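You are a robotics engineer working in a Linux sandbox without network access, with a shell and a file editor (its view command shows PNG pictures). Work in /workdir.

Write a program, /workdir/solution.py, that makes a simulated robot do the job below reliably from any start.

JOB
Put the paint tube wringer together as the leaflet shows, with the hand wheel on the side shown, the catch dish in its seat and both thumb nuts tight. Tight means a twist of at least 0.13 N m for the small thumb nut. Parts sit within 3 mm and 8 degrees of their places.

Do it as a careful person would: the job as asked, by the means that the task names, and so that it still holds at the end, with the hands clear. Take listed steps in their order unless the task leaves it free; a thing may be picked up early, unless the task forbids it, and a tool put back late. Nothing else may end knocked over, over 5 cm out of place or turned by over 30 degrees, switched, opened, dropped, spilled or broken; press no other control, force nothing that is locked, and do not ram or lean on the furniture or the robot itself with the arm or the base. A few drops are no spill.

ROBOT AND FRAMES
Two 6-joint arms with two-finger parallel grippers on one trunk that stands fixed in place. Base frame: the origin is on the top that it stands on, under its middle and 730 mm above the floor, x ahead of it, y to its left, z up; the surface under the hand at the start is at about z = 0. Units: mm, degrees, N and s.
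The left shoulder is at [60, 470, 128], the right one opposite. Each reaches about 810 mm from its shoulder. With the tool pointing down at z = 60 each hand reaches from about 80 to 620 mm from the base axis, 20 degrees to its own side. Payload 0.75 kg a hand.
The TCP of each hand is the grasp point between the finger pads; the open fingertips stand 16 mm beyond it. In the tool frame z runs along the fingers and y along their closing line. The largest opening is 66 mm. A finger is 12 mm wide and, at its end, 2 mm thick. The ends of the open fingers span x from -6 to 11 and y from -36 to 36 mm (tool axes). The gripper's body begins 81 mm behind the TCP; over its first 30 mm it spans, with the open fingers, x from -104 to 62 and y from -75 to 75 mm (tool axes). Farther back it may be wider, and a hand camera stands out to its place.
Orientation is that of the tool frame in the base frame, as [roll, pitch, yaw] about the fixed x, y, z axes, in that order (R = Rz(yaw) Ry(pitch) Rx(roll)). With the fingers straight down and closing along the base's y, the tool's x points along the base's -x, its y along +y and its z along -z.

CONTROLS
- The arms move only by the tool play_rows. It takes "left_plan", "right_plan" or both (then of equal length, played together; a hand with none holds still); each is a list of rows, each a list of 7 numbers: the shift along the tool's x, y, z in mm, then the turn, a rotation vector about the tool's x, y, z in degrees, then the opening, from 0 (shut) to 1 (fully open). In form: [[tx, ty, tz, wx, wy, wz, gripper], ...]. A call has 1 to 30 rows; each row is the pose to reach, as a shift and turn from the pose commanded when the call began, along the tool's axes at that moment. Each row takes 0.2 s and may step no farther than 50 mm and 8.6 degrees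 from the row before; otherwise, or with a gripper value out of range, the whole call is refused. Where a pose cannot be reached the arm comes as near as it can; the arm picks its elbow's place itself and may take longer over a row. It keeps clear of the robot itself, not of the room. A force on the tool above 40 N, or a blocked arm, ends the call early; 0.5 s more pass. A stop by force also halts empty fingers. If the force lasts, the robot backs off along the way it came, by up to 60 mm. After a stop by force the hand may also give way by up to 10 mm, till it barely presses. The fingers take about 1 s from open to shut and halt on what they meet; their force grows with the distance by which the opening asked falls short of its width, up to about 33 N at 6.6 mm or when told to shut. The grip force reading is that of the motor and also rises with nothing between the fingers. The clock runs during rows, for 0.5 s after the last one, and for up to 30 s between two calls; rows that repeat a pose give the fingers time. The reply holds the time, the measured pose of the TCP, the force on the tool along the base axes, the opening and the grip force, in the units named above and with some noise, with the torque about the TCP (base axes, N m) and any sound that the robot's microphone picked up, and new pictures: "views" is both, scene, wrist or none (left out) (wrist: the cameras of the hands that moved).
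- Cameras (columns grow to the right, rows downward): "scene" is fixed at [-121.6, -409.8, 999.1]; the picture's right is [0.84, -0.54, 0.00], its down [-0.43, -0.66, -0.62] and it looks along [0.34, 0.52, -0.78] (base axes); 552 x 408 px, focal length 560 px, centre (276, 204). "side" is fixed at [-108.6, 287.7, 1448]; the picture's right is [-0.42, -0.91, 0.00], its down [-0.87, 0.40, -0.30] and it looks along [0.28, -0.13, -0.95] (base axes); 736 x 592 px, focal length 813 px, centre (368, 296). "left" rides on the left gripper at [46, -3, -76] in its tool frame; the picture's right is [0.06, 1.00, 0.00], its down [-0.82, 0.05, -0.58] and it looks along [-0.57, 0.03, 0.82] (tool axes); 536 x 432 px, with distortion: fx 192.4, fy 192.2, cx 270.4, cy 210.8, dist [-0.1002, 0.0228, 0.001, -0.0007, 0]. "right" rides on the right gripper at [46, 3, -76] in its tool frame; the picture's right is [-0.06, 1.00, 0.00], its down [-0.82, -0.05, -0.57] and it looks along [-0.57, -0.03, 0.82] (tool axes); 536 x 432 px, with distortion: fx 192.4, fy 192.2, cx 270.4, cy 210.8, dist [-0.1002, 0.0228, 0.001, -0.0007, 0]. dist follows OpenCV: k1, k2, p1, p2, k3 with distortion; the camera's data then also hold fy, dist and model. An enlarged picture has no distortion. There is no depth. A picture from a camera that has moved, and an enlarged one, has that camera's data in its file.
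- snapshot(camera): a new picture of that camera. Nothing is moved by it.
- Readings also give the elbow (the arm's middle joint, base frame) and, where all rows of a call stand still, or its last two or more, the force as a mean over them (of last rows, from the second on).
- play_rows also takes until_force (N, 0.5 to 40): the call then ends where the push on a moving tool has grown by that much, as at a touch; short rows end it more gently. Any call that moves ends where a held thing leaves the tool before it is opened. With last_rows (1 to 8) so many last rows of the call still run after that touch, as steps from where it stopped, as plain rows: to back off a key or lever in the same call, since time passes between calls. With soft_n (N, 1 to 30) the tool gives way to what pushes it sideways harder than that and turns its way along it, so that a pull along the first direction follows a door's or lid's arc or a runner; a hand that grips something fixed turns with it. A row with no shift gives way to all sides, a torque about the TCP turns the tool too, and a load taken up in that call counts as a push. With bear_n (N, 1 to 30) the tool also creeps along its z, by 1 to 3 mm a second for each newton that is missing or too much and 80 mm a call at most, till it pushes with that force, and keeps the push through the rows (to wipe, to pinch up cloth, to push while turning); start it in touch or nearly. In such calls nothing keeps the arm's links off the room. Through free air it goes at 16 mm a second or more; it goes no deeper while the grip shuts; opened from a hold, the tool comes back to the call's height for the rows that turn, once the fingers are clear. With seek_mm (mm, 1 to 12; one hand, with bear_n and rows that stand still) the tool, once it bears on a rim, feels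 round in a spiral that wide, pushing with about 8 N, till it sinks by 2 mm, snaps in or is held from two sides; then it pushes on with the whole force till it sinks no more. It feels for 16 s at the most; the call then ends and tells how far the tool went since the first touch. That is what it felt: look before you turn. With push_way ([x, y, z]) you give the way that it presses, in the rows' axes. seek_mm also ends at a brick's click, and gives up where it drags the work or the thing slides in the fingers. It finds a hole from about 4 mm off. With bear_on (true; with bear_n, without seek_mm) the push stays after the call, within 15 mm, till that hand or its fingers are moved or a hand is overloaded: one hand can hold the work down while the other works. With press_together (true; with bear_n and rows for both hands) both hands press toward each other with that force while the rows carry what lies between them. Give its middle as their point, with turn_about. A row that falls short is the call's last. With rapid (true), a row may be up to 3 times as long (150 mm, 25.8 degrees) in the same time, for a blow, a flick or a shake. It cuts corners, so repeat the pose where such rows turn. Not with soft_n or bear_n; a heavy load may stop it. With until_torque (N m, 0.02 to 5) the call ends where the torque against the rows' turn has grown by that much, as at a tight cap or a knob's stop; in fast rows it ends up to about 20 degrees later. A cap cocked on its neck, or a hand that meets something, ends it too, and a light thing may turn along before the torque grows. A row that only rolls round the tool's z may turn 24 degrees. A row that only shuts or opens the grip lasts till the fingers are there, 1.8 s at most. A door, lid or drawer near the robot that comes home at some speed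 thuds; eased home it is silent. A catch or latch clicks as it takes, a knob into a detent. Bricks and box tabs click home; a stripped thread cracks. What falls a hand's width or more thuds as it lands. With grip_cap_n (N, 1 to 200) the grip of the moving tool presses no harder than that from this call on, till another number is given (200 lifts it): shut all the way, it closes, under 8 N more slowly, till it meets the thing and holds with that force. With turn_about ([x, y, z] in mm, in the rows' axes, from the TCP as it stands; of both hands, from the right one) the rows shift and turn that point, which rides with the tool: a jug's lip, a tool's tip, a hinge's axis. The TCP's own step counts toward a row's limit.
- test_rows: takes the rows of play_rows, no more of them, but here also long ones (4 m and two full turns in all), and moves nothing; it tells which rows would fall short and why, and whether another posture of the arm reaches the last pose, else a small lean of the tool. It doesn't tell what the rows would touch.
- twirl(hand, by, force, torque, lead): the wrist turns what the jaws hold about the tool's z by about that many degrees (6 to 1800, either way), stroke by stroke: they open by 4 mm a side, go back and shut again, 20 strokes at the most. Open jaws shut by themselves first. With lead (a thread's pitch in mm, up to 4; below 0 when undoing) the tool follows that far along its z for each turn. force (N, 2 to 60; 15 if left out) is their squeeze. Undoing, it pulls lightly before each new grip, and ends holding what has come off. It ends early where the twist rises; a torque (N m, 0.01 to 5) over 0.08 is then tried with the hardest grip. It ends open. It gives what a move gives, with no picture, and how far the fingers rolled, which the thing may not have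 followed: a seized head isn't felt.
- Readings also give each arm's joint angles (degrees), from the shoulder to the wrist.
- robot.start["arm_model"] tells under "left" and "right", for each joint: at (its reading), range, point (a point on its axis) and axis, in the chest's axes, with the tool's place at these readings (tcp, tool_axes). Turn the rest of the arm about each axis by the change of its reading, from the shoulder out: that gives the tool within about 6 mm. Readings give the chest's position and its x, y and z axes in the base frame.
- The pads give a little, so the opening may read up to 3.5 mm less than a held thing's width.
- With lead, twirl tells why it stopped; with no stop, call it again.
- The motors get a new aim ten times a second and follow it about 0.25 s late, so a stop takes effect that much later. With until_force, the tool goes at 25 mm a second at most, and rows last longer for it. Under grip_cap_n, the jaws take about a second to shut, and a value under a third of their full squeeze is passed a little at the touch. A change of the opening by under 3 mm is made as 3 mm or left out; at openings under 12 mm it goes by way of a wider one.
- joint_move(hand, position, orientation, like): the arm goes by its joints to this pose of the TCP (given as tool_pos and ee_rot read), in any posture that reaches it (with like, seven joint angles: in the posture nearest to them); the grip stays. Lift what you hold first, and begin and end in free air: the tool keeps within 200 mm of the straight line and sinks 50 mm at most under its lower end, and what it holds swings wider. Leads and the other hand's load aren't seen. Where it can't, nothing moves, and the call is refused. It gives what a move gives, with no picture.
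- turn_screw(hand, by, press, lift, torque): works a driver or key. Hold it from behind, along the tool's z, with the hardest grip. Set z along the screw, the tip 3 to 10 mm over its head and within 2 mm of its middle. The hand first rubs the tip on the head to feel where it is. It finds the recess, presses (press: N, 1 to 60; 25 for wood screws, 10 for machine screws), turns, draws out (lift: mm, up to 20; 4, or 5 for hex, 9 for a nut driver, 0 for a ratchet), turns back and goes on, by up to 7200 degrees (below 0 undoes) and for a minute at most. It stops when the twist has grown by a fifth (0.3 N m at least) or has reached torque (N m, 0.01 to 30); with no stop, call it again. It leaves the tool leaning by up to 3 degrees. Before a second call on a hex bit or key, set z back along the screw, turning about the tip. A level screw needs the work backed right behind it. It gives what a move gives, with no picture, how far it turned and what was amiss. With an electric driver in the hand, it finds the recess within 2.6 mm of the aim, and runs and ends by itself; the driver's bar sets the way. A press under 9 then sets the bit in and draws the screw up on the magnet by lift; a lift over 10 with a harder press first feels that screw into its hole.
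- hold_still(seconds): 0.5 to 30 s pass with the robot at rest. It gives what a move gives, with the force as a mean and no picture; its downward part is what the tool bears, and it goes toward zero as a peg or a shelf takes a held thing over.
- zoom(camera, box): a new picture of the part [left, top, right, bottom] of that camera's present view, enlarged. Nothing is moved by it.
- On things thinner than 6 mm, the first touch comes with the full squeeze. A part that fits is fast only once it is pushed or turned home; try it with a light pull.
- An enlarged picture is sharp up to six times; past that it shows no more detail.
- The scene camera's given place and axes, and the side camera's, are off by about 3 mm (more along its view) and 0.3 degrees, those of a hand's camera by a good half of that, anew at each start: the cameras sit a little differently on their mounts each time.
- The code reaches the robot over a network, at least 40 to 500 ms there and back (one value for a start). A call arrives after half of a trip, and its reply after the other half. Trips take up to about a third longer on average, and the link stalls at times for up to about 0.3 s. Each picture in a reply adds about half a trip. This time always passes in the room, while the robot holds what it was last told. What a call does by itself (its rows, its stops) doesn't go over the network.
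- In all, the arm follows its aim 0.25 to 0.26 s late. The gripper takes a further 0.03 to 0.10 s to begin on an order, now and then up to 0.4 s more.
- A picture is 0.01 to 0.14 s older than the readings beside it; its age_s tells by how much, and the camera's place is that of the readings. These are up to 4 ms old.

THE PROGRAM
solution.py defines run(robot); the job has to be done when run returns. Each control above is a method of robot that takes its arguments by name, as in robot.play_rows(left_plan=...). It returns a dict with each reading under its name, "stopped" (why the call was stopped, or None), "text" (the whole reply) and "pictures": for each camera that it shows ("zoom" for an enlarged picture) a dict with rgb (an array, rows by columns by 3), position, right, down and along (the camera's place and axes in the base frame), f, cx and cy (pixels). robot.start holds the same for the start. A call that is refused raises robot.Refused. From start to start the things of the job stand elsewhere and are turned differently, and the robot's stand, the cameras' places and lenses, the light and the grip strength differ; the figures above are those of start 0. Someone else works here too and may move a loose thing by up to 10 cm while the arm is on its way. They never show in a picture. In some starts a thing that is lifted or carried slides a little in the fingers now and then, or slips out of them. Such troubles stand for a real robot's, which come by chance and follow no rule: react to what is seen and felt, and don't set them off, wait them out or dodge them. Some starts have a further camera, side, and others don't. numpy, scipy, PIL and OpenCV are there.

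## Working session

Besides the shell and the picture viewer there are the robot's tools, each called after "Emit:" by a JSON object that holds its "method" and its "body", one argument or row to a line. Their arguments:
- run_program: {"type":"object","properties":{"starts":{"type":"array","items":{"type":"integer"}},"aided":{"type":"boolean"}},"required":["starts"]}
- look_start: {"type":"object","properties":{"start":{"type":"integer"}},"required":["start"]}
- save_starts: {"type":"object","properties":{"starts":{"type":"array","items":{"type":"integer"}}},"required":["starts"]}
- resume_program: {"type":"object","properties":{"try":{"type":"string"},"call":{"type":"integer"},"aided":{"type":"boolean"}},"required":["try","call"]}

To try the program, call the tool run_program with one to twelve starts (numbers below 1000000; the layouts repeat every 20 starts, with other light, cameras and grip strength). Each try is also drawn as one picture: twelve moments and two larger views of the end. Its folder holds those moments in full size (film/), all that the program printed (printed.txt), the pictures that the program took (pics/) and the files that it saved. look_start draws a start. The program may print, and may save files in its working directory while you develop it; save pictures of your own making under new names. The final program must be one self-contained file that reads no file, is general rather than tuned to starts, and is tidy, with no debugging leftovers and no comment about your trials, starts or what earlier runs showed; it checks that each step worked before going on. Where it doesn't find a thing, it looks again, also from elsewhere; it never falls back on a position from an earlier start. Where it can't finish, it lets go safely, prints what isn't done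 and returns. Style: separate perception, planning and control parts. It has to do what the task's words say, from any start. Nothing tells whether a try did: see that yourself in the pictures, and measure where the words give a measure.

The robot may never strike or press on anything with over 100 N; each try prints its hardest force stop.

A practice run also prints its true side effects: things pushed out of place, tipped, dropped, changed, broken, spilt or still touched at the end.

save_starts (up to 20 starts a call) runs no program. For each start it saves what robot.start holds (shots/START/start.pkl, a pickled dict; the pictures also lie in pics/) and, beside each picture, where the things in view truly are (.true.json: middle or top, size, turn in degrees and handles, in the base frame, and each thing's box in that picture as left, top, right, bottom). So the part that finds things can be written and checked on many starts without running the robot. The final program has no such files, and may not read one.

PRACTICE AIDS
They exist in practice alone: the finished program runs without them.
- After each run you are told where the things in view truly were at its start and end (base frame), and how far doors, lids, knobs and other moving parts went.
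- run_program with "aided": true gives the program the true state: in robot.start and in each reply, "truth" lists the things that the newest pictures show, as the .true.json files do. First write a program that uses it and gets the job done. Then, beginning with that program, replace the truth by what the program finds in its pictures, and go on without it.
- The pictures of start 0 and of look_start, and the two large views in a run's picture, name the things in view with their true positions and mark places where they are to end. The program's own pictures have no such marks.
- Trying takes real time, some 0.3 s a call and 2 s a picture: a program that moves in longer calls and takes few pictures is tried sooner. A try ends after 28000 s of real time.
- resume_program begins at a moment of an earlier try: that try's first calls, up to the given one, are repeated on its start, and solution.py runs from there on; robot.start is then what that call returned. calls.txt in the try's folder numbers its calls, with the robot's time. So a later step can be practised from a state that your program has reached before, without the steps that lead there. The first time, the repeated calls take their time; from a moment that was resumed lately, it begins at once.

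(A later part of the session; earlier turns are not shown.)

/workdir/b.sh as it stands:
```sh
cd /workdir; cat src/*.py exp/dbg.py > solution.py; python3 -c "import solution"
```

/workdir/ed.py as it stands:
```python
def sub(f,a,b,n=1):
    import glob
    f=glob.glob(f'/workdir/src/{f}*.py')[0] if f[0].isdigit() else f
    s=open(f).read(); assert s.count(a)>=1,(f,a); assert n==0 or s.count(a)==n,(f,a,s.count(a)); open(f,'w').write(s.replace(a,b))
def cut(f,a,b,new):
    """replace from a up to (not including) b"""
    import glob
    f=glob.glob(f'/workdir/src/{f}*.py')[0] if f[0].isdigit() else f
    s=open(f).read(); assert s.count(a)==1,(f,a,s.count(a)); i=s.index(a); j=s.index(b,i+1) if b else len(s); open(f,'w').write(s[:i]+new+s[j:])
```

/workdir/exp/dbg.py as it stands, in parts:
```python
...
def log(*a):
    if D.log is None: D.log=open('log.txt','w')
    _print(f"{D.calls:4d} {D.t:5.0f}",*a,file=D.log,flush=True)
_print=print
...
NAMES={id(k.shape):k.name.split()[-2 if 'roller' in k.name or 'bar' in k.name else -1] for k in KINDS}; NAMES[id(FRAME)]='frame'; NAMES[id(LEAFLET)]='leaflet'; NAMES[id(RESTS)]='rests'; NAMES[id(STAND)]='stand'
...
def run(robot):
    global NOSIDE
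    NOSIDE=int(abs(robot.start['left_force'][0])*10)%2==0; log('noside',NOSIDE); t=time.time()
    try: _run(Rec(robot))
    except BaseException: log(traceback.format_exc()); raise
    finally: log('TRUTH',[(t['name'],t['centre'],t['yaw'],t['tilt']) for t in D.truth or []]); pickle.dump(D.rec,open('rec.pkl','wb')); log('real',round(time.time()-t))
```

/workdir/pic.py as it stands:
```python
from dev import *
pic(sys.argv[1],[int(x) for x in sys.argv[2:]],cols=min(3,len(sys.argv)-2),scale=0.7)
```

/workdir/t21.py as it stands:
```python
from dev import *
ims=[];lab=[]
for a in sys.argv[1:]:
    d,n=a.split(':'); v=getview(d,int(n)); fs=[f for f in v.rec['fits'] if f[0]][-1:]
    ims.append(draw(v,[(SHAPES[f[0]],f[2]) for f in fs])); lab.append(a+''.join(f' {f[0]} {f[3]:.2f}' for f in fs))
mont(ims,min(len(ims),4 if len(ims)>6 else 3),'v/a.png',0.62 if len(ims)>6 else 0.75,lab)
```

Emit:
{"method": "run_program", "body": {
  "starts": [60,62,63,64,66,68,72,75,78,79],
  "aided": true
}}

```text
start 60: the program crashed; ended at 93 s after 42 calls; force stops 0; side effects: none; picture: runs/020_start60/film.png
truly, at the start (base frame, mm): hand wheel roller middle [236.0, 350.0, 22.0], turned -164.0 degrees; plain roller middle [385.0, 310.0, 30.0], turned -90.0 degrees; bearing block middle [377.0, 485.0, 22.0], turned -106.0 degrees; bearing block middle [225.0, 265.0, 22.0], turned 30.0 degrees; bridge bar middle [385.0, -90.0, 26.0], turned -90.0 degrees; catch dish middle [309.0, -123.0, 21.0], turned -127.0 degrees; small thumb nut middle [262.0, 18.0, 19.0], turned -175.0 degrees; small thumb nut middle [210.0, 81.0, 19.0], turned -129.0 degrees
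truly, at the end (base frame, mm): hand wheel roller middle [236.0, 350.0, 22.0], turned -164.0 degrees; plain roller middle [385.0, 310.0, 30.0], turned -90.0 degrees; bearing block middle [377.0, 485.0, 22.0], turned -106.0 degrees; bearing block middle [225.0, 265.0, 22.0], turned 30.0 degrees; bridge bar middle [385.0, -90.0, 26.0], turned -90.0 degrees; catch dish middle [309.0, -123.0, 21.0], turned -127.0 degrees; small thumb nut middle [262.0, 18.0, 19.0], turned -175.0 degrees; small thumb nut middle [210.0, 81.0, 19.0], turned -129.0 degrees; wringer frame middle [334.0, 105.0, 56.0], turned -90.0 degrees; tube wringer board middle [340.0, 105.0, 15.0], turned -90.0 degrees; tube wringer leaflet middle [612.0, 107.0, 133.0], turned -90.0 degrees
Traceback (most recent call last):
  File "solution.py", line 2147, in run
    try: _run(Rec(robot))
         ~~~~^^^^^^^^^^^^
  File "solution.py", line 2061, in run
    job.work()
    ~~~~~~~~^^
  File "solution.py", line 1803, in work
    self.scout.search()
    ~~~~~~~~~~~~~~~~~^^
  File "solution.py", line 2120, in new
    t=time.time(); t0=D.t; r=old(*a,**k); log(fmt(r,*a,**k),f"({D.t-t0:.0f}s/{time.time()-t:.1f})"); return r
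                             ~~~^^^^^^^^
  File "solution.py", line 1674, in search
    self._sweep(middle, middle + 400 * Z + aside, least)
    ~~~~~~~~~~~^^^^^^^^^^^^^^^^^^^^^^^^^^^^^^^^^^^^^^^^^
  File "solution.py", line 1683, in _sweep
    found = leads(kinds, views, middle, self.AREA + 20, Terrain(outlined[:1]).under, outlined)
  File "solution.py", line 2116, in leads
    t=time.time(); r=_leads(kinds,views,middle,*a); log('  leads',views[0].n,middle.round(),len(r),[(NAMES[id(k.shape)],int(p[0]),int(p[1])) for k,p in r[:9]],f"{time.time()-t:.1f}s"); return r
                                                                                                                                                 ^^^
ValueError: too many values to unpack (expected 2)

start 62: the program crashed; ended at 105 s after 45 calls; force stops 0; side effects: none; picture: runs/020_start62/film.png
truly, at the start (base frame, mm): hand wheel roller middle [187.0, 90.0, 19.0], turned 30.0 degrees; plain roller middle [385.0, 310.0, 30.0], turned -90.0 degrees; bearing block middle [454.0, 345.0, 22.0], turned -179.0 degrees; bearing block middle [204.0, 274.0, 22.0], turned 154.0 degrees; bridge bar middle [385.0, -90.0, 26.0], turned -90.0 degrees; catch dish middle [271.0, -170.0, 21.0], turned 157.0 degrees; small thumb nut middle [202.0, -31.0, 19.0], turned -5.0 degrees; small thumb nut middle [260.0, -301.0, 19.0], turned -101.0 degrees; wringer frame middle [334.0, 105.0, 56.0], turned -90.0 degrees; tube wringer board middle [340.0, 105.0, 15.0], turned -90.0 degrees; tube wringer leaflet middle [606.0, 68.0, 133.0], turned -89.0 degrees
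truly, at the end (base frame, mm): hand wheel roller middle [187.0, 90.0, 19.0], turned 30.0 degrees; plain roller middle [385.0, 310.0, 30.0], turned -90.0 degrees; bearing block middle [454.0, 345.0, 22.0], turned -179.0 degrees; bearing block middle [204.0, 274.0, 22.0], turned 154.0 degrees; bridge bar middle [385.0, -90.0, 26.0], turned -90.0 degrees; catch dish middle [271.0, -170.0, 21.0], turned 157.0 degrees; small thumb nut middle [202.0, -31.0, 19.0], turned -5.0 degrees; small thumb nut middle [260.0, -301.0, 19.0], turned -101.0 degrees; wringer frame middle [334.0, 105.0, 56.0], turned -90.0 degrees; tube wringer board middle [340.0, 105.0, 15.0], turned -90.0 degrees; tube wringer leaflet middle [606.0, 68.0, 133.0], turned -89.0 degrees
Traceback (most recent call last):
  File "solution.py", line 2147, in run
    try: _run(Rec(robot))
         ~~~~^^^^^^^^^^^^
  File "solution.py", line 2061, in run
    job.work()
    ~~~~~~~~^^
  File "solution.py", line 1803, in work
    self.scout.search()
    ~~~~~~~~~~~~~~~~~^^
  File "solution.py", line 2120, in new
    t=time.time(); t0=D.t; r=old(*a,**k); log(fmt(r,*a,**k),f"({D.t-t0:.0f}s/{time.time()-t:.1f})"); return r
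                             ~~~^^^^^^^^
  File "solution.py", line 1674, in search
    self._sweep(middle, middle + 400 * Z + aside, least)
    ~~~~~~~~~~~^^^^^^^^^^^^^^^^^^^^^^^^^^^^^^^^^^^^^^^^^
  File "solution.py", line 1683, in _sweep
    found = leads(kinds, views, middle, self.AREA + 20, Terrain(outlined[:1]).under, outlined)
  File "solution.py", line 2116, in leads
    t=time.time(); r=_leads(kinds,views,middle,*a); log('  leads',views[0].n,middle.round(),len(r),[(NAMES[id(k.shape)],int(p[0]),int(p[1])) for k,p in r[:9]],f"{time.time()-t:.1f}s"); return r
                                                                                                                                                 ^^^
ValueError: too many values to unpack (expected 2)

start 63: the program crashed; ended at 98 s after 42 calls; force stops 0; side effects: none; picture: runs/020_start63/film.png
truly, at the start (base frame, mm): hand wheel roller middle [249.0, 304.0, 25.0], turned -151.0 degrees; plain roller middle [384.0, 260.0, 30.0], turned -90.0 degrees; bearing block middle [423.0, 395.0, 22.0], turned -92.0 degrees; bearing block middle [209.0, 119.0, 22.0], turned -11.0 degrees; bridge bar middle [385.0, -140.0, 26.0], turned -90.0 degrees; catch dish middle [220.0, -180.0, 21.0], turned -165.0 degrees; small thumb nut middle [216.0, -259.0, 19.0], turned 157.0 degrees; small thumb nut middle [306.0, -216.0, 19.0], turned -151.0 degrees; wringer frame middle [334.0, 55.0, 56.0], turned -90.0 degrees; tube wringer board middle [340.0, 55.0, 15.0], turned -90.0 degrees; tube wringer leaflet middle [598.0, 40.0, 133.0], turned -91.0 degrees
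truly, at the end (base frame, mm): hand wheel roller middle [249.0, 304.0, 25.0], turned -151.0 degrees; plain roller middle [384.0, 260.0, 30.0], turned -90.0 degrees; bearing block middle [423.0, 395.0, 22.0], turned -92.0 degrees; bearing block middle [209.0, 119.0, 22.0], turned -11.0 degrees; bridge bar middle [385.0, -140.0, 26.0], turned -90.0 degrees; catch dish middle [220.0, -180.0, 21.0], turned -165.0 degrees; small thumb nut middle [216.0, -259.0, 19.0], turned 157.0 degrees; small thumb nut middle [306.0, -216.0, 19.0], turned -151.0 degrees; wringer frame middle [334.0, 55.0, 56.0], turned -90.0 degrees; tube wringer board middle [340.0, 55.0, 15.0], turned -90.0 degrees; tube wringer leaflet middle [598.0, 40.0, 133.0], turned -91.0 degrees
Traceback (most recent call last):
  File "solution.py", line 2147, in run
    try: _run(Rec(robot))
         ~~~~^^^^^^^^^^^^
  File "solution.py", line 2061, in run
    job.work()
    ~~~~~~~~^^
  File "solution.py", line 1803, in work
    self.scout.search()
    ~~~~~~~~~~~~~~~~~^^
  File "solution.py", line 2120, in new
    t=time.time(); t0=D.t; r=old(*a,**k); log(fmt(r,*a,**k),f"({D.t-t0:.0f}s/{time.time()-t:.1f})"); return r
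                             ~~~^^^^^^^^
  File "solution.py", line 1674, in search
    self._sweep(middle, middle + 400 * Z + aside, least)
    ~~~~~~~~~~~^^^^^^^^^^^^^^^^^^^^^^^^^^^^^^^^^^^^^^^^^
  File "solution.py", line 1683, in _sweep
    found = leads(kinds, views, middle, self.AREA + 20, Terrain(outlined[:1]).under, outlined)
  File "solution.py", line 2116, in leads
    t=time.time(); r=_leads(kinds,views,middle,*a); log('  leads',views[0].n,middle.round(),len(r),[(NAMES[id(k.shape)],int(p[0]),int(p[1])) for k,p in r[:9]],f"{time.time()-t:.1f}s"); return r
                                                                                                                                                 ^^^
ValueError: too many values to unpack (expected 2)

start 64: the program crashed; ended at 112 s after 45 calls; force stops 0; side effects: none; picture: runs/020_start64/film.png
truly, at the start (base frame, mm): hand wheel roller middle [391.0, 362.0, 24.0], turned -99.0 degrees; plain roller middle [385.0, 160.0, 30.0], turned -90.0 degrees; bearing block middle [289.0, 406.0, 11.0], turned 77.0 degrees; bearing block middle [466.0, 259.0, 22.0], turned -168.0 degrees; bridge bar middle [385.0, -240.0, 26.0], turned -90.0 degrees; catch dish middle [203.0, -339.0, 21.0], turned 58.0 degrees; small thumb nut middle [307.0, -434.0, 19.0], turned 60.0 degrees; small thumb nut middle [247.0, -178.0, 19.0], turned -131.0 degrees; wringer frame middle [334.0, -45.0, 56.0], turned -90.0 degrees; tube wringer board middle [340.0, -45.0, 15.0], turned -90.0 degrees; tube wringer leaflet middle [604.0, -65.0, 133.0], turned -92.0 degrees
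truly, at the end (base frame, mm): hand wheel roller middle [391.0, 362.0, 24.0], turned -99.0 degrees; plain roller middle [385.0, 160.0, 30.0], turned -90.0 degrees; bearing block middle [289.0, 406.0, 11.0], turned 77.0 degrees; bearing block middle [466.0, 259.0, 22.0], turned -168.0 degrees; bridge bar middle [385.0, -240.0, 26.0], turned -90.0 degrees; catch dish middle [203.0, -339.0, 21.0], turned 58.0 degrees; small thumb nut middle [307.0, -434.0, 19.0], turned 60.0 degrees; small thumb nut middle [247.0, -178.0, 19.0], turned -131.0 degrees; wringer frame middle [334.0, -45.0, 56.0], turned -90.0 degrees; tube wringer board middle [340.0, -45.0, 15.0], turned -90.0 degrees; tube wringer leaflet middle [604.0, -65.0, 133.0], turned -92.0 degrees
Traceback (most recent call last):
  File "solution.py", line 2147, in run
    try: _run(Rec(robot))
         ~~~~^^^^^^^^^^^^
  File "solution.py", line 2061, in run
    job.work()
    ~~~~~~~~^^
  File "solution.py", line 1803, in work
    self.scout.search()
    ~~~~~~~~~~~~~~~~~^^
  File "solution.py", line 2120, in new
    t=time.time(); t0=D.t; r=old(*a,**k); log(fmt(r,*a,**k),f"({D.t-t0:.0f}s/{time.time()-t:.1f})"); return r
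                             ~~~^^^^^^^^
  File "solution.py", line 1674, in search
    self._sweep(middle, middle + 400 * Z + aside, least)
    ~~~~~~~~~~~^^^^^^^^^^^^^^^^^^^^^^^^^^^^^^^^^^^^^^^^^
  File "solution.py", line 1683, in _sweep
    found = leads(kinds, views, middle, self.AREA + 20, Terrain(outlined[:1]).under, outlined)
  File "solution.py", line 2116, in leads
    t=time.time(); r=_leads(kinds,views,middle,*a); log('  leads',views[0].n,middle.round(),len(r),[(NAMES[id(k.shape)],int(p[0]),int(p[1])) for k,p in r[:9]],f"{time.time()-t:.1f}s"); return r
                                                                                                                                                 ^^^
ValueError: too many values to unpack (expected 2)

start 66: the program crashed; ended at 98 s after 42 calls; force stops 0; side effects: none; picture: runs/020_start66/film.png
truly, at the start (base frame, mm): hand wheel roller middle [293.0, 172.0, 25.0], turned -38.0 degrees; plain roller middle [385.0, 260.0, 30.0], turned -90.0 degrees; bearing block middle [393.0, 355.0, 22.0], turned -103.0 degrees; bearing block middle [407.0, 457.0, 22.0], turned -13.0 degrees; bridge bar middle [385.0, -140.0, 26.0], turned -90.0 degrees; catch dish middle [452.0, -311.0, 21.0], turned 175.0 degrees; small thumb nut middle [211.0, -302.0, 19.0], turned -39.0 degrees; small thumb nut middle [449.0, -169.0, 19.0], turned -179.0 degrees; wringer frame middle [334.0, 55.0, 56.0], turned -90.0 degrees; tube wringer board middle [340.0, 55.0, 15.0], turned -90.0 degrees; tube wringer leaflet middle [613.0, 86.0, 133.0], turned -89.0 degrees
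truly, at the end (base frame, mm): hand wheel roller middle [293.0, 172.0, 25.0], turned -38.0 degrees; plain roller middle [385.0, 260.0, 30.0], turned -90.0 degrees; bearing block middle [393.0, 355.0, 22.0], turned -103.0 degrees; bearing block middle [407.0, 457.0, 22.0], turned -13.0 degrees; bridge bar middle [385.0, -140.0, 26.0], turned -90.0 degrees; catch dish middle [452.0, -311.0, 21.0], turned 175.0 degrees; small thumb nut middle [211.0, -302.0, 19.0], turned -39.0 degrees; small thumb nut middle [449.0, -169.0, 19.0], turned -179.0 degrees; wringer frame middle [334.0, 55.0, 56.0], turned -90.0 degrees; tube wringer board middle [340.0, 55.0, 15.0], turned -90.0 degrees; tube wringer leaflet middle [613.0, 86.0, 133.0], turned -89.0 degrees
Traceback (most recent call last):
  File "solution.py", line 2147, in run
    try: _run(Rec(robot))
         ~~~~^^^^^^^^^^^^
  File "solution.py", line 2061, in run
    job.work()
    ~~~~~~~~^^
  File "solution.py", line 1803, in work
    self.scout.search()
    ~~~~~~~~~~~~~~~~~^^
  File "solution.py", line 2120, in new
    t=time.time(); t0=D.t; r=old(*a,**k); log(fmt(r,*a,**k),f"({D.t-t0:.0f}s/{time.time()-t:.1f})"); return r
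                             ~~~^^^^^^^^
  File "solution.py", line 1674, in search
    self._sweep(middle, middle + 400 * Z + aside, least)
    ~~~~~~~~~~~^^^^^^^^^^^^^^^^^^^^^^^^^^^^^^^^^^^^^^^^^
  File "solution.py", line 1683, in _sweep
    found = leads(kinds, views, middle, self.AREA + 20, Terrain(outlined[:1]).under, outlined)
  File "solution.py", line 2116, in leads
    t=time.time(); r=_leads(kinds,views,middle,*a); log('  leads',views[0].n,middle.round(),len(r),[(NAMES[id(k.shape)],int(p[0]),int(p[1])) for k,p in r[:9]],f"{time.time()-t:.1f}s"); return r
                                                                                                                                                 ^^^
ValueError: too many values to unpack (expected 2)

start 68: the program crashed; ended at 114 s after 42 calls; force stops 0; side effects: none; picture: runs/020_start68/film.png
truly, at the start (base frame, mm): hand wheel roller middle [557.0, 255.0, 13.0], turned -90.0 degrees; plain roller middle [385.0, 160.0, 30.0], turned -90.0 degrees; bearing block middle [308.0, 122.0, 22.0], turned -60.0 degrees; bearing block middle [315.0, 408.0, 10.0], turned 5.0 degrees; bridge bar middle [385.0, -240.0, 26.0], turned -90.0 degrees; catch dish middle [288.0, -144.0, 21.0], turned 72.0 degrees; small thumb nut middle [227.0, -63.0, 19.0], turned 77.0 degrees; small thumb nut middle [419.0, -368.0, 19.0], turned -111.0 degrees; wringer frame middle [334.0, -45.0, 56.0], turned -90.0 degrees; tube wringer board middle [340.0, -45.0, 15.0], turned -90.0 degrees; tube wringer leaflet middle [602.0, -65.0, 133.0], turned -92.0 degrees
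truly, at the end (base frame, mm): hand wheel roller middle [557.0, 255.0, 13.0], turned -90.0 degrees; plain roller middle [385.0, 160.0, 30.0], turned -90.0 degrees; bearing block middle [308.0, 122.0, 22.0], turned -60.0 degrees; bearing block middle [315.0, 408.0, 10.0], turned 5.0 degrees; bridge bar middle [385.0, -240.0, 26.0], turned -90.0 degrees; catch dish middle [288.0, -144.0, 21.0], turned 72.0 degrees; small thumb nut middle [227.0, -63.0, 19.0], turned 77.0 degrees; small thumb nut middle [419.0, -368.0, 19.0], turned -111.0 degrees; wringer frame middle [334.0, -45.0, 56.0], turned -90.0 degrees; tube wringer board middle [340.0, -45.0, 15.0], turned -90.0 degrees; tube wringer leaflet middle [602.0, -65.0, 133.0], turned -92.0 degrees
Traceback (most recent call last):
  File "solution.py", line 2147, in run
    try: _run(Rec(robot))
         ~~~~^^^^^^^^^^^^
  File "solution.py", line 2061, in run
    job.work()
    ~~~~~~~~^^
  File "solution.py", line 1803, in work
    self.scout.search()
    ~~~~~~~~~~~~~~~~~^^
  File "solution.py", line 2120, in new
    t=time.time(); t0=D.t; r=old(*a,**k); log(fmt(r,*a,**k),f"({D.t-t0:.0f}s/{time.time()-t:.1f})"); return r
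                             ~~~^^^^^^^^
  File "solution.py", line 1674, in search
    self._sweep(middle, middle + 400 * Z + aside, least)
    ~~~~~~~~~~~^^^^^^^^^^^^^^^^^^^^^^^^^^^^^^^^^^^^^^^^^
  File "solution.py", line 1683, in _sweep
    found = leads(kinds, views, middle, self.AREA + 20, Terrain(outlined[:1]).under, outlined)
  File "solution.py", line 2116, in leads
    t=time.time(); r=_leads(kinds,views,middle,*a); log('  leads',views[0].n,middle.round(),len(r),[(NAMES[id(k.shape)],int(p[0]),int(p[1])) for k,p in r[:9]],f"{time.time()-t:.1f}s"); return r
                                                                                                                                                 ^^^
ValueError: too many values to unpack (expected 2)

start 72: the program crashed; ended at 104 s after 42 calls; force stops 0; side effects: none; picture: runs/020_start72/film.png
truly, at the start (base frame, mm): hand wheel roller middle [231.0, 139.0, 25.0], turned 86.0 degrees; plain roller middle [385.0, 260.0, 30.0], turned -90.0 degrees; bearing block middle [218.0, 260.0, 22.0], turned 137.0 degrees; bearing block middle [324.0, 273.0, 22.0], turned -54.0 degrees; bridge bar middle [385.0, -140.0, 26.0], turned -90.0 degrees; catch dish middle [261.0, -41.0, 21.0], turned -179.0 degrees; small thumb nut middle [191.0, -31.0, 10.0], turned -56.0 degrees; small thumb nut middle [308.0, -346.0, 19.0], turned 46.0 degrees; wringer frame middle [334.0, 55.0, 56.0], turned -90.0 degrees; tube wringer board middle [340.0, 55.0, 15.0], turned -90.0 degrees; tube wringer leaflet middle [607.0, 88.0, 133.0], turned -90.0 degrees
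truly, at the end (base frame, mm): hand wheel roller middle [231.0, 139.0, 25.0], turned 86.0 degrees; plain roller middle [385.0, 260.0, 30.0], turned -90.0 degrees; bearing block middle [218.0, 260.0, 22.0], turned 137.0 degrees; bearing block middle [324.0, 273.0, 22.0], turned -54.0 degrees; bridge bar middle [385.0, -140.0, 26.0], turned -90.0 degrees; catch dish middle [261.0, -41.0, 21.0], turned -179.0 degrees; small thumb nut middle [191.0, -31.0, 10.0], turned -56.0 degrees; small thumb nut middle [308.0, -346.0, 19.0], turned 46.0 degrees; wringer frame middle [334.0, 55.0, 56.0], turned -90.0 degrees; tube wringer leaflet middle [607.0, 88.0, 133.0], turned -90.0 degrees; tube wringer board middle [340.0, 55.0, 15.0], turned -90.0 degrees
Traceback (most recent call last):
  File "solution.py", line 2147, in run
    try: _run(Rec(robot))
         ~~~~^^^^^^^^^^^^
  File "solution.py", line 2061, in run
    job.work()
    ~~~~~~~~^^
  File "solution.py", line 1803, in work
    self.scout.search()
    ~~~~~~~~~~~~~~~~~^^
  File "solution.py", line 2120, in new
    t=time.time(); t0=D.t; r=old(*a,**k); log(fmt(r,*a,**k),f"({D.t-t0:.0f}s/{time.time()-t:.1f})"); return r
                             ~~~^^^^^^^^
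  File "solution.py", line 1674, in search
    self._sweep(middle, middle + 400 * Z + aside, least)
    ~~~~~~~~~~~^^^^^^^^^^^^^^^^^^^^^^^^^^^^^^^^^^^^^^^^^
  File "solution.py", line 1683, in _sweep
    found = leads(kinds, views, middle, self.AREA + 20, Terrain(outlined[:1]).under, outlined)
  File "solution.py", line 2116, in leads
    t=time.time(); r=_leads(kinds,views,middle,*a); log('  leads',views[0].n,middle.round(),len(r),[(NAMES[id(k.shape)],int(p[0]),int(p[1])) for k,p in r[:9]],f"{time.time()-t:.1f}s"); return r
                                                                                                                                                 ^^^
ValueError: too many values to unpack (expected 2)

start 75: the program crashed; ended at 99 s after 42 calls; force stops 0; side effects: none; picture: runs/020_start75/film.png
truly, at the start (base frame, mm): hand wheel roller middle [96.0, 197.0, 13.0], turned 88.0 degrees; plain roller middle [385.0, 360.0, 30.0], turned -90.0 degrees; bearing block middle [311.0, 518.0, 22.0], turned -84.0 degrees; bearing block middle [392.0, 540.0, 22.0], turned -14.0 degrees; bridge bar middle [385.0, -40.0, 26.0], turned -90.0 degrees; catch dish middle [211.0, 283.0, 21.0], turned -39.0 degrees; small thumb nut middle [365.0, -225.0, 19.0], turned 117.0 degrees; small thumb nut middle [241.0, 27.0, 19.0], turned 168.0 degrees; wringer frame middle [334.0, 155.0, 56.0], turned -90.0 degrees; tube wringer board middle [340.0, 155.0, 15.0], turned -90.0 degrees; tube wringer leaflet middle [602.0, 104.0, 133.0], turned -91.0 degrees
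truly, at the end (base frame, mm): hand wheel roller middle [96.0, 197.0, 13.0], turned 88.0 degrees; plain roller middle [385.0, 360.0, 30.0], turned -90.0 degrees; bearing block middle [311.0, 518.0, 22.0], turned -84.0 degrees; bearing block middle [392.0, 540.0, 22.0], turned -14.0 degrees; bridge bar middle [385.0, -40.0, 26.0], turned -90.0 degrees; catch dish middle [211.0, 283.0, 21.0], turned -39.0 degrees; small thumb nut middle [365.0, -225.0, 19.0], turned 117.0 degrees; small thumb nut middle [241.0, 27.0, 19.0], turned 168.0 degrees; wringer frame middle [334.0, 155.0, 56.0], turned -90.0 degrees; tube wringer board middle [340.0, 155.0, 15.0], turned -90.0 degrees; tube wringer leaflet middle [602.0, 104.0, 133.0], turned -91.0 degrees
Traceback (most recent call last):
  File "solution.py", line 2147, in run
    try: _run(Rec(robot))
         ~~~~^^^^^^^^^^^^
  File "solution.py", line 2061, in run
    job.work()
    ~~~~~~~~^^
  File "solution.py", line 1803, in work
    self.scout.search()
    ~~~~~~~~~~~~~~~~~^^
  File "solution.py", line 2120, in new
    t=time.time(); t0=D.t; r=old(*a,**k); log(fmt(r,*a,**k),f"({D.t-t0:.0f}s/{time.time()-t:.1f})"); return r
                             ~~~^^^^^^^^
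  File "solution.py", line 1674, in search
    self._sweep(middle, middle + 400 * Z + aside, least)
    ~~~~~~~~~~~^^^^^^^^^^^^^^^^^^^^^^^^^^^^^^^^^^^^^^^^^
  File "solution.py", line 1683, in _sweep
    found = leads(kinds, views, middle, self.AREA + 20, Terrain(outlined[:1]).under, outlined)
  File "solution.py", line 2116, in leads
    t=time.time(); r=_leads(kinds,views,middle,*a); log('  leads',views[0].n,middle.round(),len(r),[(NAMES[id(k.shape)],int(p[0]),int(p[1])) for k,p in r[:9]],f"{time.time()-t:.1f}s"); return r
                                                                                                                                                 ^^^
ValueError: too many values to unpack (expected 2)

start 78: the program crashed; ended at 95 s after 42 calls; force stops 0; side effects: none; picture: runs/020_start78/film.png
truly, at the start (base frame, mm): hand wheel roller middle [130.0, 328.0, 13.0], turned -121.0 degrees; plain roller middle [384.0, 260.0, 30.0], turned -90.0 degrees; bearing block middle [419.0, 404.0, 22.0], turned -121.0 degrees; bearing block middle [299.0, 166.0, 22.0], turned 18.0 degrees; bridge bar middle [385.0, -140.0, 26.0], turned -90.0 degrees; catch dish middle [223.0, -222.0, 21.0], turned 169.0 degrees; small thumb nut middle [292.0, -348.0, 19.0], turned -71.0 degrees; small thumb nut middle [225.0, -39.0, 19.0], turned 62.0 degrees; wringer frame middle [334.0, 55.0, 56.0], turned -90.0 degrees; tube wringer board middle [340.0, 55.0, 15.0], turned -90.0 degrees; tube wringer leaflet middle [602.0, 65.0, 133.0], turned -92.0 degrees
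truly, at the end (base frame, mm): hand wheel roller middle [130.0, 328.0, 13.0], turned -121.0 degrees; plain roller middle [384.0, 260.0, 30.0], turned -90.0 degrees; bearing block middle [419.0, 404.0, 22.0], turned -121.0 degrees; bearing block middle [299.0, 166.0, 22.0], turned 18.0 degrees; bridge bar middle [385.0, -140.0, 26.0], turned -90.0 degrees; catch dish middle [223.0, -222.0, 21.0], turned 169.0 degrees; small thumb nut middle [292.0, -348.0, 19.0], turned -71.0 degrees; small thumb nut middle [225.0, -39.0, 19.0], turned 62.0 degrees; wringer frame middle [334.0, 55.0, 56.0], turned -90.0 degrees; tube wringer board middle [340.0, 55.0, 15.0], turned -90.0 degrees; tube wringer leaflet middle [602.0, 65.0, 133.0], turned -92.0 degrees
Traceback (most recent call last):
  File "solution.py", line 2147, in run
    try: _run(Rec(robot))
         ~~~~^^^^^^^^^^^^
  File "solution.py", line 2061, in run
    job.work()
    ~~~~~~~~^^
  File "solution.py", line 1803, in work
    self.scout.search()
    ~~~~~~~~~~~~~~~~~^^
  File "solution.py", line 2120, in new
    t=time.time(); t0=D.t; r=old(*a,**k); log(fmt(r,*a,**k),f"({D.t-t0:.0f}s/{time.time()-t:.1f})"); return r
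                             ~~~^^^^^^^^
  File "solution.py", line 1674, in search
    self._sweep(middle, middle + 400 * Z + aside, least)
    ~~~~~~~~~~~^^^^^^^^^^^^^^^^^^^^^^^^^^^^^^^^^^^^^^^^^
  File "solution.py", line 1683, in _sweep
    found = leads(kinds, views, middle, self.AREA + 20, Terrain(outlined[:1]).under, outlined)
  File "solution.py", line 2116, in leads
    t=time.time(); r=_leads(kinds,views,middle,*a); log('  leads',views[0].n,middle.round(),len(r),[(NAMES[id(k.shape)],int(p[0]),int(p[1])) for k,p in r[:9]],f"{time.time()-t:.1f}s"); return r
                                                                                                                                                 ^^^
ValueError: too many values to unpack (expected 2)

start 79: the program crashed; ended at 95 s after 42 calls; force stops 0; side effects: none; picture: runs/020_start79/film.png
truly, at the start (base frame, mm): hand wheel roller middle [249.0, 261.0, 25.0], turned 146.0 degrees; plain roller middle [385.0, 260.0, 30.0], turned -90.0 degrees; bearing block middle [235.0, 145.0, 22.0], turned -24.0 degrees; bearing block middle [478.0, 387.0, 22.0], turned -21.0 degrees; bridge bar middle [385.0, -140.0, 26.0], turned -90.0 degrees; catch dish middle [259.0, -163.0, 21.0], turned -22.0 degrees; small thumb nut middle [191.0, -174.0, 10.0], turned 101.0 degrees; small thumb nut middle [340.0, -340.0, 19.0], turned -74.0 degrees; wringer frame middle [334.0, 55.0, 56.0], turned -90.0 degrees; tube wringer board middle [340.0, 55.0, 15.0], turned -90.0 degrees; tube wringer leaflet middle [598.0, 47.0, 133.0], turned -91.0 degrees
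truly, at the end (base frame, mm): hand wheel roller middle [249.0, 261.0, 25.0], turned 146.0 degrees; plain roller middle [385.0, 260.0, 30.0], turned -90.0 degrees; bearing block middle [235.0, 145.0, 22.0], turned -24.0 degrees; bearing block middle [478.0, 387.0, 22.0], turned -21.0 degrees; bridge bar middle [385.0, -140.0, 26.0], turned -90.0 degrees; catch dish middle [259.0, -163.0, 21.0], turned -22.0 degrees; small thumb nut middle [191.0, -174.0, 10.0], turned 101.0 degrees; small thumb nut middle [340.0, -340.0, 19.0], turned -74.0 degrees; wringer frame middle [334.0, 55.0, 56.0], turned -90.0 degrees; tube wringer board middle [340.0, 55.0, 15.0], turned -90.0 degrees; tube wringer leaflet middle [598.0, 47.0, 133.0], turned -91.0 degrees
Traceback (most recent call last):
  File "solution.py", line 2147, in run
    try: _run(Rec(robot))
         ~~~~^^^^^^^^^^^^
  File "solution.py", line 2061, in run
    job.work()
    ~~~~~~~~^^
  File "solution.py", line 1803, in work
    self.scout.search()
    ~~~~~~~~~~~~~~~~~^^
  File "solution.py", line 2120, in new
    t=time.time(); t0=D.t; r=old(*a,**k); log(fmt(r,*a,**k),f"({D.t-t0:.0f}s/{time.time()-t:.1f})"); return r
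                             ~~~^^^^^^^^
  File "solution.py", line 1674, in search
    self._sweep(middle, middle + 400 * Z + aside, least)
    ~~~~~~~~~~~^^^^^^^^^^^^^^^^^^^^^^^^^^^^^^^^^^^^^^^^^
  File "solution.py", line 1683, in _sweep
    found = leads(kinds, views, middle, self.AREA + 20, Terrain(outlined[:1]).under, outlined)
  File "solution.py", line 2116, in leads
    t=time.time(); r=_leads(kinds,views,middle,*a); log('  leads',views[0].n,middle.round(),len(r),[(NAMES[id(k.shape)],int(p[0]),int(p[1])) for k,p in r[:9]],f"{time.time()-t:.1f}s"); return r
                                                                                                                                                 ^^^
ValueError: too many values to unpack (expected 2)
```

```bash
cd /workdir && python3 - <<'E'
from ed import sub
sub('exp/dbg.py',"[(NAMES[id(k.shape)],int(p[0]),int(p[1])) for k,p in r[:9]]","' '.join(f'{NAMES[id(k.shape)]}{m:.0f}@{p[0]:.0f},{p[1]:.0f}' for m,k,p in sorted(r,key=lambda l:-l[0])[:8])")
sub('exp/dbg.py',"except BaseException: log(traceback.format_exc()); raise","except Exception as e: log(traceback.format_exc()); _print('CRASH',repr(e)); sys.exit(1)")
E
sh b.sh; rm -rf runs/020_*/pics; grep -h 'CAL\|LEAF' runs/020_*/log.txt | sed 's/\[ *[-0-9][^]]*\] frame/frame/' | cut -c1-100 | grep -v 'CAL left 6' | head -30
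```

```text
  34    79 CAL right 6 frame [363.3 108.1  12. ] [ 0.  0. -0.] (44s/30.9)
  37    89 LEAFLET True ['[520.5 108.2   0. ] [ 0.  0. -0.]'] (10s/8.2)
  37    89 CAL right 6 frame [353.7 100.6  12. ] [ 0.  0. -0.] (47s/37.5)
  40    99 LEAFLET True ['[501.4  63.6   0. ] [ 0.  0. -1.]'] (10s/9.1)
  34    83 CAL right 6 frame [357.8  55.5  12. ] [0. 0. 0.] (45s/30.0)
  37    92 LEAFLET True ['[500.8  43.5   0. ] [ 0.  0. -1.]'] (10s/8.0)
  37    94 CAL right 6 frame [359.7 -46.6  12. ] [ 0.  0. -0.] (49s/32.4)
  39   100 LEAFLET True ['[504.1 -61.9   0. ] [0. 0. 0.]'] (7s/5.6)
  34    83 CAL right 6 frame [360.2  55.8  12. ] [0. 0. 0.] (45s/30.3)
  37    92 LEAFLET True ['[517.7  86.8   0. ] [0. 0. 1.]'] (10s/6.2)
  34    95 CAL right 6 frame [360.2 -47.9  12. ] [ 0.  0. -0.] (50s/31.7)
  36   102 LEAFLET True ['[501.5 -66.4   0. ] [ 0.  0. -2.]'] (7s/5.2)
  34    88 CAL right 6 frame [360.4  56.2  12. ] [ 0.  0. -0.] (47s/31.9)
  37    98 LEAFLET True ['[505.3  90.7   0. ] [ 0.  0. -0.]'] (10s/6.7)
  34    84 CAL right 6 frame [359.4 148.3  12. ] [ 0.  0. -0.] (46s/31.0)
  37    94 LEAFLET True ['[503.6  98.5   0. ] [ 0.  0. -2.]'] (10s/8.3)
  34    81 CAL right 6 frame [359.8  61.4  12. ] [0. 0. 0.] (44s/35.8)
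  37    90 LEAFLET True ['[505.4  77.9   0. ] [ 0.  0. -3.]'] (9s/8.1)
  34    81 CAL right 6 frame [357.5  55.3  12. ] [ 0.  0. -0.] (44s/29.5)
  37    90 LEAFLET True ['[498.2  55.7   0. ] [ 0.  0. -2.]'] (10s/7.7)
```

Emit:
{"method": "run_program", "body": {
  "starts": [64,68,72],
  "aided": true
}}

```text
start 64: the program ran to its end; ended at 1372 s after 767 calls; force stops 0; side effects: none; picture: runs/021_start64/film.png
truly, at the start (base frame, mm): hand wheel roller middle [391.0, 362.0, 24.0], turned -99.0 degrees; plain roller middle [385.0, 160.0, 30.0], turned -90.0 degrees; bearing block middle [289.0, 406.0, 11.0], turned 77.0 degrees; bearing block middle [466.0, 259.0, 22.0], turned -168.0 degrees; bridge bar middle [385.0, -240.0, 26.0], turned -90.0 degrees; catch dish middle [203.0, -339.0, 21.0], turned 58.0 degrees; small thumb nut middle [307.0, -434.0, 19.0], turned 60.0 degrees; small thumb nut middle [247.0, -178.0, 19.0], turned -131.0 degrees; wringer frame middle [334.0, -45.0, 56.0], turned -90.0 degrees; tube wringer board middle [340.0, -45.0, 15.0], turned -90.0 degrees; tube wringer leaflet middle [604.0, -65.0, 133.0], turned -92.0 degrees
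truly, at the end (base frame, mm): hand wheel roller middle [356.0, -44.0, 36.0], turned -83.0 degrees; plain roller middle [356.0, -34.0, 56.0], turned -82.0 degrees; bearing block middle [349.0, 11.0, 69.0], turned 98.0 degrees; bearing block middle [362.0, -78.0, 69.0], turned -82.0 degrees; bridge bar middle [355.0, -33.0, 84.0], turned -82.0 degrees; catch dish middle [300.0, -41.0, 28.0], turned 28.0 degrees; small thumb nut middle [346.0, -80.0, 95.0], turned 82.0 degrees; small thumb nut middle [366.0, 13.0, 95.0], turned -147.0 degrees
hand wheel roller: the hand wheel roller is not in its place
bearing block: the bearing block is not where it was
The wringer is together and both nuts are tight.

start 68: the program ran to its end; ended at 2638 s after 1287 calls; force stops 0; side effects: none; picture: runs/021_start68/film.png
truly, at the start (base frame, mm): hand wheel roller middle [557.0, 255.0, 13.0], turned -90.0 degrees; plain roller middle [385.0, 160.0, 30.0], turned -90.0 degrees; bearing block middle [308.0, 122.0, 22.0], turned -60.0 degrees; bearing block middle [315.0, 408.0, 10.0], turned 5.0 degrees; bridge bar middle [385.0, -240.0, 26.0], turned -90.0 degrees; catch dish middle [288.0, -144.0, 21.0], turned 72.0 degrees; small thumb nut middle [227.0, -63.0, 19.0], turned 77.0 degrees; small thumb nut middle [419.0, -368.0, 19.0], turned -111.0 degrees; wringer frame middle [334.0, -45.0, 56.0], turned -90.0 degrees; tube wringer board middle [340.0, -45.0, 15.0], turned -90.0 degrees; tube wringer leaflet middle [602.0, -65.0, 133.0], turned -92.0 degrees
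truly, at the end (base frame, mm): hand wheel roller middle [361.0, -58.0, 36.0], turned -92.0 degrees; plain roller middle [362.0, -49.0, 56.0], turned -92.0 degrees; bearing block middle [363.0, -4.0, 69.0], turned -92.0 degrees; bearing block middle [359.0, -94.0, 69.0], turned -92.0 degrees; bridge bar middle [361.0, -50.0, 84.0], turned -93.0 degrees; catch dish middle [305.0, -47.0, 28.0], turned 24.0 degrees; small thumb nut middle [379.0, -5.0, 95.0], turned 44.0 degrees; small thumb nut middle [343.0, -94.0, 95.0], turned -105.0 degrees; wringer frame middle [335.0, -49.0, 56.0], turned -92.0 degrees
hand wheel roller: the hand wheel roller is not in its place
bearing block: the right arm stopped: stopped in row 7 (right hand): the held thing left the tool; the commanded pose is now the measured one
bearing block: it is nowhere to be seen
bearing block: it is nowhere to be seen
bearing block: it is nowhere to be seen
bearing block: it is nowhere to be seen
bearing block: it is nowhere to be seen
bearing block: it is nowhere to be seen
bearing block: it is nowhere to be seen
The wringer is together and both nuts are tight.

start 72: the program ran to its end; ended at 1027 s after 635 calls; force stops 0; side effects: none; picture: runs/021_start72/film.png
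truly, at the start (base frame, mm): hand wheel roller middle [231.0, 139.0, 25.0], turned 86.0 degrees; plain roller middle [385.0, 260.0, 30.0], turned -90.0 degrees; bearing block middle [218.0, 260.0, 22.0], turned 137.0 degrees; bearing block middle [324.0, 273.0, 22.0], turned -54.0 degrees; bridge bar middle [385.0, -140.0, 26.0], turned -90.0 degrees; catch dish middle [261.0, -41.0, 21.0], turned -179.0 degrees; small thumb nut middle [191.0, -31.0, 10.0], turned -56.0 degrees; small thumb nut middle [308.0, -346.0, 19.0], turned 46.0 degrees; wringer frame middle [334.0, 55.0, 56.0], turned -90.0 degrees; tube wringer board middle [340.0, 55.0, 15.0], turned -90.0 degrees; tube wringer leaflet middle [607.0, 88.0, 133.0], turned -90.0 degrees
truly, at the end (base frame, mm): hand wheel roller middle [358.0, 50.0, 36.0], turned -89.0 degrees; plain roller middle [358.0, 59.0, 56.0], turned -89.0 degrees; bearing block middle [359.0, 14.0, 69.0], turned 91.0 degrees; bearing block middle [358.0, 104.0, 69.0], turned -89.0 degrees; bridge bar middle [358.0, 59.0, 84.0], turned -90.0 degrees; catch dish middle [302.0, 58.0, 28.0], turned -110.0 degrees; small thumb nut middle [373.0, 104.0, 95.0], turned -104.0 degrees; small thumb nut middle [343.0, 14.0, 95.0], turned 39.0 degrees; wringer frame middle [332.0, 59.0, 56.0], turned -89.0 degrees; tube wringer board middle [340.0, 55.0, 15.0], turned -90.0 degrees
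The wringer is together and both nuts are tight.
```

```bash
cd /workdir && python3 summ.py 021; for s in 64 68; do grep -B6 -m1 'not in its place' runs/021_start$s/log.txt | cut -c1-150; done; grep -B12 -A12 -m1 'block is not where' runs/021_start64/log.txt | grep -v sight_frame| cut -c1-190;  grep -A400 -m1 'left the tool' runs/021_start68/log.txt | grep 'leads\|rec \|PRINT\|==' | cut -c1-170 | awk 'NR<14'
```

```text
# 021_start64 767  1372 real 1203 
        96   227 PRINT hand wheel roller: the hand wheel roller is not in its place
       185   398 PRINT bearing block: the bearing block is not where it was
# 021_start68 1287  2638 real 2185 frame [335.0, -49.0] -2 err wh1.0 pl1.4 be1.2 be1.1 br0.2 ca1.4 th0.7 th0.5
       111   277 PRINT hand wheel roller: the hand wheel roller is not in its place
       201   474 PRINT bearing block: the right arm stopped: stopped in row 7 (right hand): the held thing left the tool; the commanded pose is now the measured one
       358   815 PRINT bearing block: it is nowhere to be seen
       406   917 PRINT bearing block: it is nowhere to be seen
       454  1019 PRINT bearing block: it is nowhere to be seen
       546  1234 PRINT bearing block: it is nowhere to be seen
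       594  1343 PRINT bearing block: it is nowhere to be seen
       642  1450 PRINT bearing block: it is nowhere to be seen
# 021_start72 635  1027 real 950 frame [332.0, 59.0] 1 err wh0.5 pl0.5 be0.7 be1.1 br0.5 ca1.2 th0.7 th0.4
  90   219     push [ 0.1 -1.4  3.1] [-0.2 -0.2 -0.1]
  90   219    lower True [ 0.1 -1.4  0.1] [-0.2 -0.2 -0.1] (20s/20.0)
  95   227      . 42 sight_frame None [-0.1  0.5 -0.2] [ 0.1 -0.  -0.1] 0.83 w0.81 n497
  95   227      . 42 sight_frame None [-0.   0.5 -0.2] [ 0.1 -0.  -0.1] 0.83 w0.81 n497
  95   227      . 42 sight_frame None [-0.  0. -0.] [0. 0. 0.] 0.83 w0.81 n497
  96   227      . 43 sight_built wheel [ 0.5 -0.9 -0. ] [ 0.1 -0.  -0. ] 0.90 w0.78 n115 m-37
  96   227 PRINT hand wheel roller: the hand wheel roller is not in its place
 105   266     push [-0.5  0.4  3.6] [0.2 0.  0.1]
 105   266    lower True [-0.5  0.4  0.6] [0.2 0.  0.1] (22s/21.1)
 110   277      . 51 sight_frame None [-0.   0.4  0.4] [ 0.1 -0.1 -0. ] 0.81 w0.79 n496
 110   277      . 51 sight_frame None [-0.   0.4  0.4] [ 0.1 -0.1 -0. ] 0.81 w0.79 n496
 110   277      . 51 sight_frame None [0. 0. 0.] [ 0. -0. -0.] 0.82 w0.80 n496
 111   277      . 52 sight_built wheel [-0.1  0.8 -0.2] [-0.4  0.  -0.1] 0.86 w0.69 n113 m-59
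 111   277 PRINT hand wheel roller: the hand wheel roller is not in its place
 176   382     push [0.5 0.1 1.1] [0.2 0.  0.2]
 177   384     push [-0.4  0.4  2.7] [0.1 0.2 0.1]
 177   384    lower True [-0.4  0.4 -0.3] [0.1 0.2 0.1] (27s/24.1)
 183   392      . 69 sight_built plain [0.3 1.3 0.8] [ 0.4 -0.   0.2] 0.87 w0.69 n113 m54
 183   392     built plain roller [0.3 1.3 0.8] [0.4 0.  0.2]
 183   392 DONE plain roller frame [359.7 -46.6  12. ] [ 0.  0. -0.] (66s/57.1)
 183   392 == bearing block left final=False cost 84 open 37 [465.3 253.   37. ] [180. -15. 101.] -> [115.4  -0.   25. ] [180. -15. 180.] (0s/0.6)
 185   398      . 70 sight_loose block [ 5.6  0.4 -0. ] [  0.1  -1.8 -11.9] 0.14 w0.00 n120 m-81
 185   398    rec 70 bearing block {} [464. 258.  22.] [12.] -> [486.8 272.4  21.6] [ 96.   0. -90.] 0.42 w0.00 m-54 0.6s
 185   398 PRINT bearing block: the bearing block is not where it was
 195   420      . 73 sight_built block [ 0.2 -0.2 -1.3] [-1.8 -1.7 -0.6] 0.38 w0.34 n170 m-40
 201   430   leads 74 [464. 258.  12.] 2 block76@437,326 block-29@369,283 4.1s
 203   439    rec 78 bearing block {} [437. 326.  23.] [12.] -> [436.5 323.9  22.3] [-0.  1. 99.] 0.94 w0.89 m75 0.8s
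 203   439 SEARCH missing [] (19s/15.8)
 203   439 == bearing block left final=False cost 83 open 37 [437.2 318.9  37.1] [180. -14.  99.] -> [115.4  -0.   25. ] [180. -15. 180.] (0s/0.5)
 205   445      . 79 sight_loose block [-1.1  0.9  0.5] [1.2 1.1 0.1] 0.96 w0.94 n128 m77
 201   474 PRINT bearing block: the right arm stopped: stopped in row 7 (right hand): the held thing left the tool; the commanded pose is now the measured one
 218   506   leads 80 [315.  87.  12.] 1 block-13@313,110 3.8s
 223   515   leads 84 [340. 172.  12.] 3 block3@316,117 block-8@320,407 block-100@157,448 3.8s
 228   525   leads 88 [150. 220.  12.] 1 block-104@153,430 3.7s
 234   539   leads 92 [ 150. -220.   12.] 1 block-105@154,-430 3.8s
 240   553   leads 96 [480. 400.  12.] 1 block-60@655,408 3.9s
 246   566   leads 100 [ 340. -268.   12.] 0  3.8s
 251   576   leads 104 [ 480. -400.   12.] 1 block-50@402,-223 3.8s
 251   576 == bearing block left final=False cost 215 open 37 [314.5 419.1  17.6] [-180.  -38.  -85.] -> [345.4 155.4  35.5] [180.  53.  45.] (0s/0.4)
 271   631 == bearing block left final=False cost 85 open 37 [336.2 146.2  37. ] [180. -15.  45.] -> [115.4  -0.   25. ] [180. -15. 180.] (0s/0.6)
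 288   670 == bearing block right final=True cost 17 open 37 [115.4  -0.   25. ] [180. -15. 180.] -> [365.6 -92.9  85.2] [180. -15. 180.] (0s/0.1)
 325   743   leads 119 [315.  87.  12.] 1 block-12@315,109 4.0s
 330   753   leads 123 [340. 172.  12.] 2 block4@315,118 block-93@523,136 4.0s
```

```bash
cd /workdir && grep -A2000 -m1 'left the tool' runs/021_start68/log.txt | grep 'rec .*\[31[0-9]\. 1[012]\|== bearing' | cut -c1-170; grep -B9 -m1 'left the tool' runs/021_start68/log.txt | cut -c1-170
```

```text
 251   576 == bearing block left final=False cost 215 open 37 [314.5 419.1  17.6] [-180.  -38.  -85.] -> [345.4 155.4  35.5] [180.  53.  45.] (0s/0.4)
 271   631 == bearing block left final=False cost 85 open 37 [336.2 146.2  37. ] [180. -15.  45.] -> [115.4  -0.   25. ] [180. -15. 180.] (0s/0.6)
 288   670 == bearing block right final=True cost 17 open 37 [115.4  -0.   25. ] [180. -15. 180.] -> [365.6 -92.9  85.2] [180. -15. 180.] (0s/0.1)
 761  1728    rec 404 thumb nut {} [316. 114.  20.] [12.] -> [309.5 112.6  25.9] [ -2. -89. 105.] 0.51 w0.49 m7 0.8s
 761  1728    rec 404 bearing block {'tilted': True} [316. 114.  20.] [12.] -> [313.8 109.7  22. ] [   1.  -46. -167.] 0.89 w0.83 m101 4.4s
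 761  1728 == bearing block left final=True cost 28 open 37 [323.9 112.1  33.9] [-180.  -24. -167.] -> [358.1  -2.9  86.3] [180.  23. 180.] (0s/0.1)
 187   437     built plain roller [0.5 0.9 0.5] [0.7 0.  0.3]
 187   437 DONE plain roller frame [360.2 -47.9  12. ] [ 0.  0. -0.] (65s/58.9)
 187   437 == bearing block right final=True cost 55 open 37 [302.4 116.2  36.2] [180. -22.  30.] -> [366.9 -92.9  84.4] [-180.  -23.  180.] (0s/0.1)
 191   453      . 75 sight_loose block [ 0.3 -1.3  1.8] [-1.1  0.6 -0. ] 0.95 w0.93 n121 m64
 195   462     settle [ 0.6 -0.7  0.7] [-0.1 -0.1 -0. ] elbow 24 (4s/1.9)
 197   466     settle [-0.6  0.2  0.3] [-0.   0.3 -0. ] elbow 26 (1s/0.6)
 198   468     shut 20.4 (2s/1.1)
 200   470      . 76 sight_held block [-0.7  0.   1.1] [ 0.5 -1.2  0.1] 0.93 w0.87 n90 m39
 200   470      . 76 sight_held block [-0.7  0.   1.1] [ 0.5 -1.2  0.1] 0.93 w0.86 n90 m39
 201   474   ! play_rows stopped in row 7 (right hand): the held thing left the tool; the commanded pose is now the measured one
```

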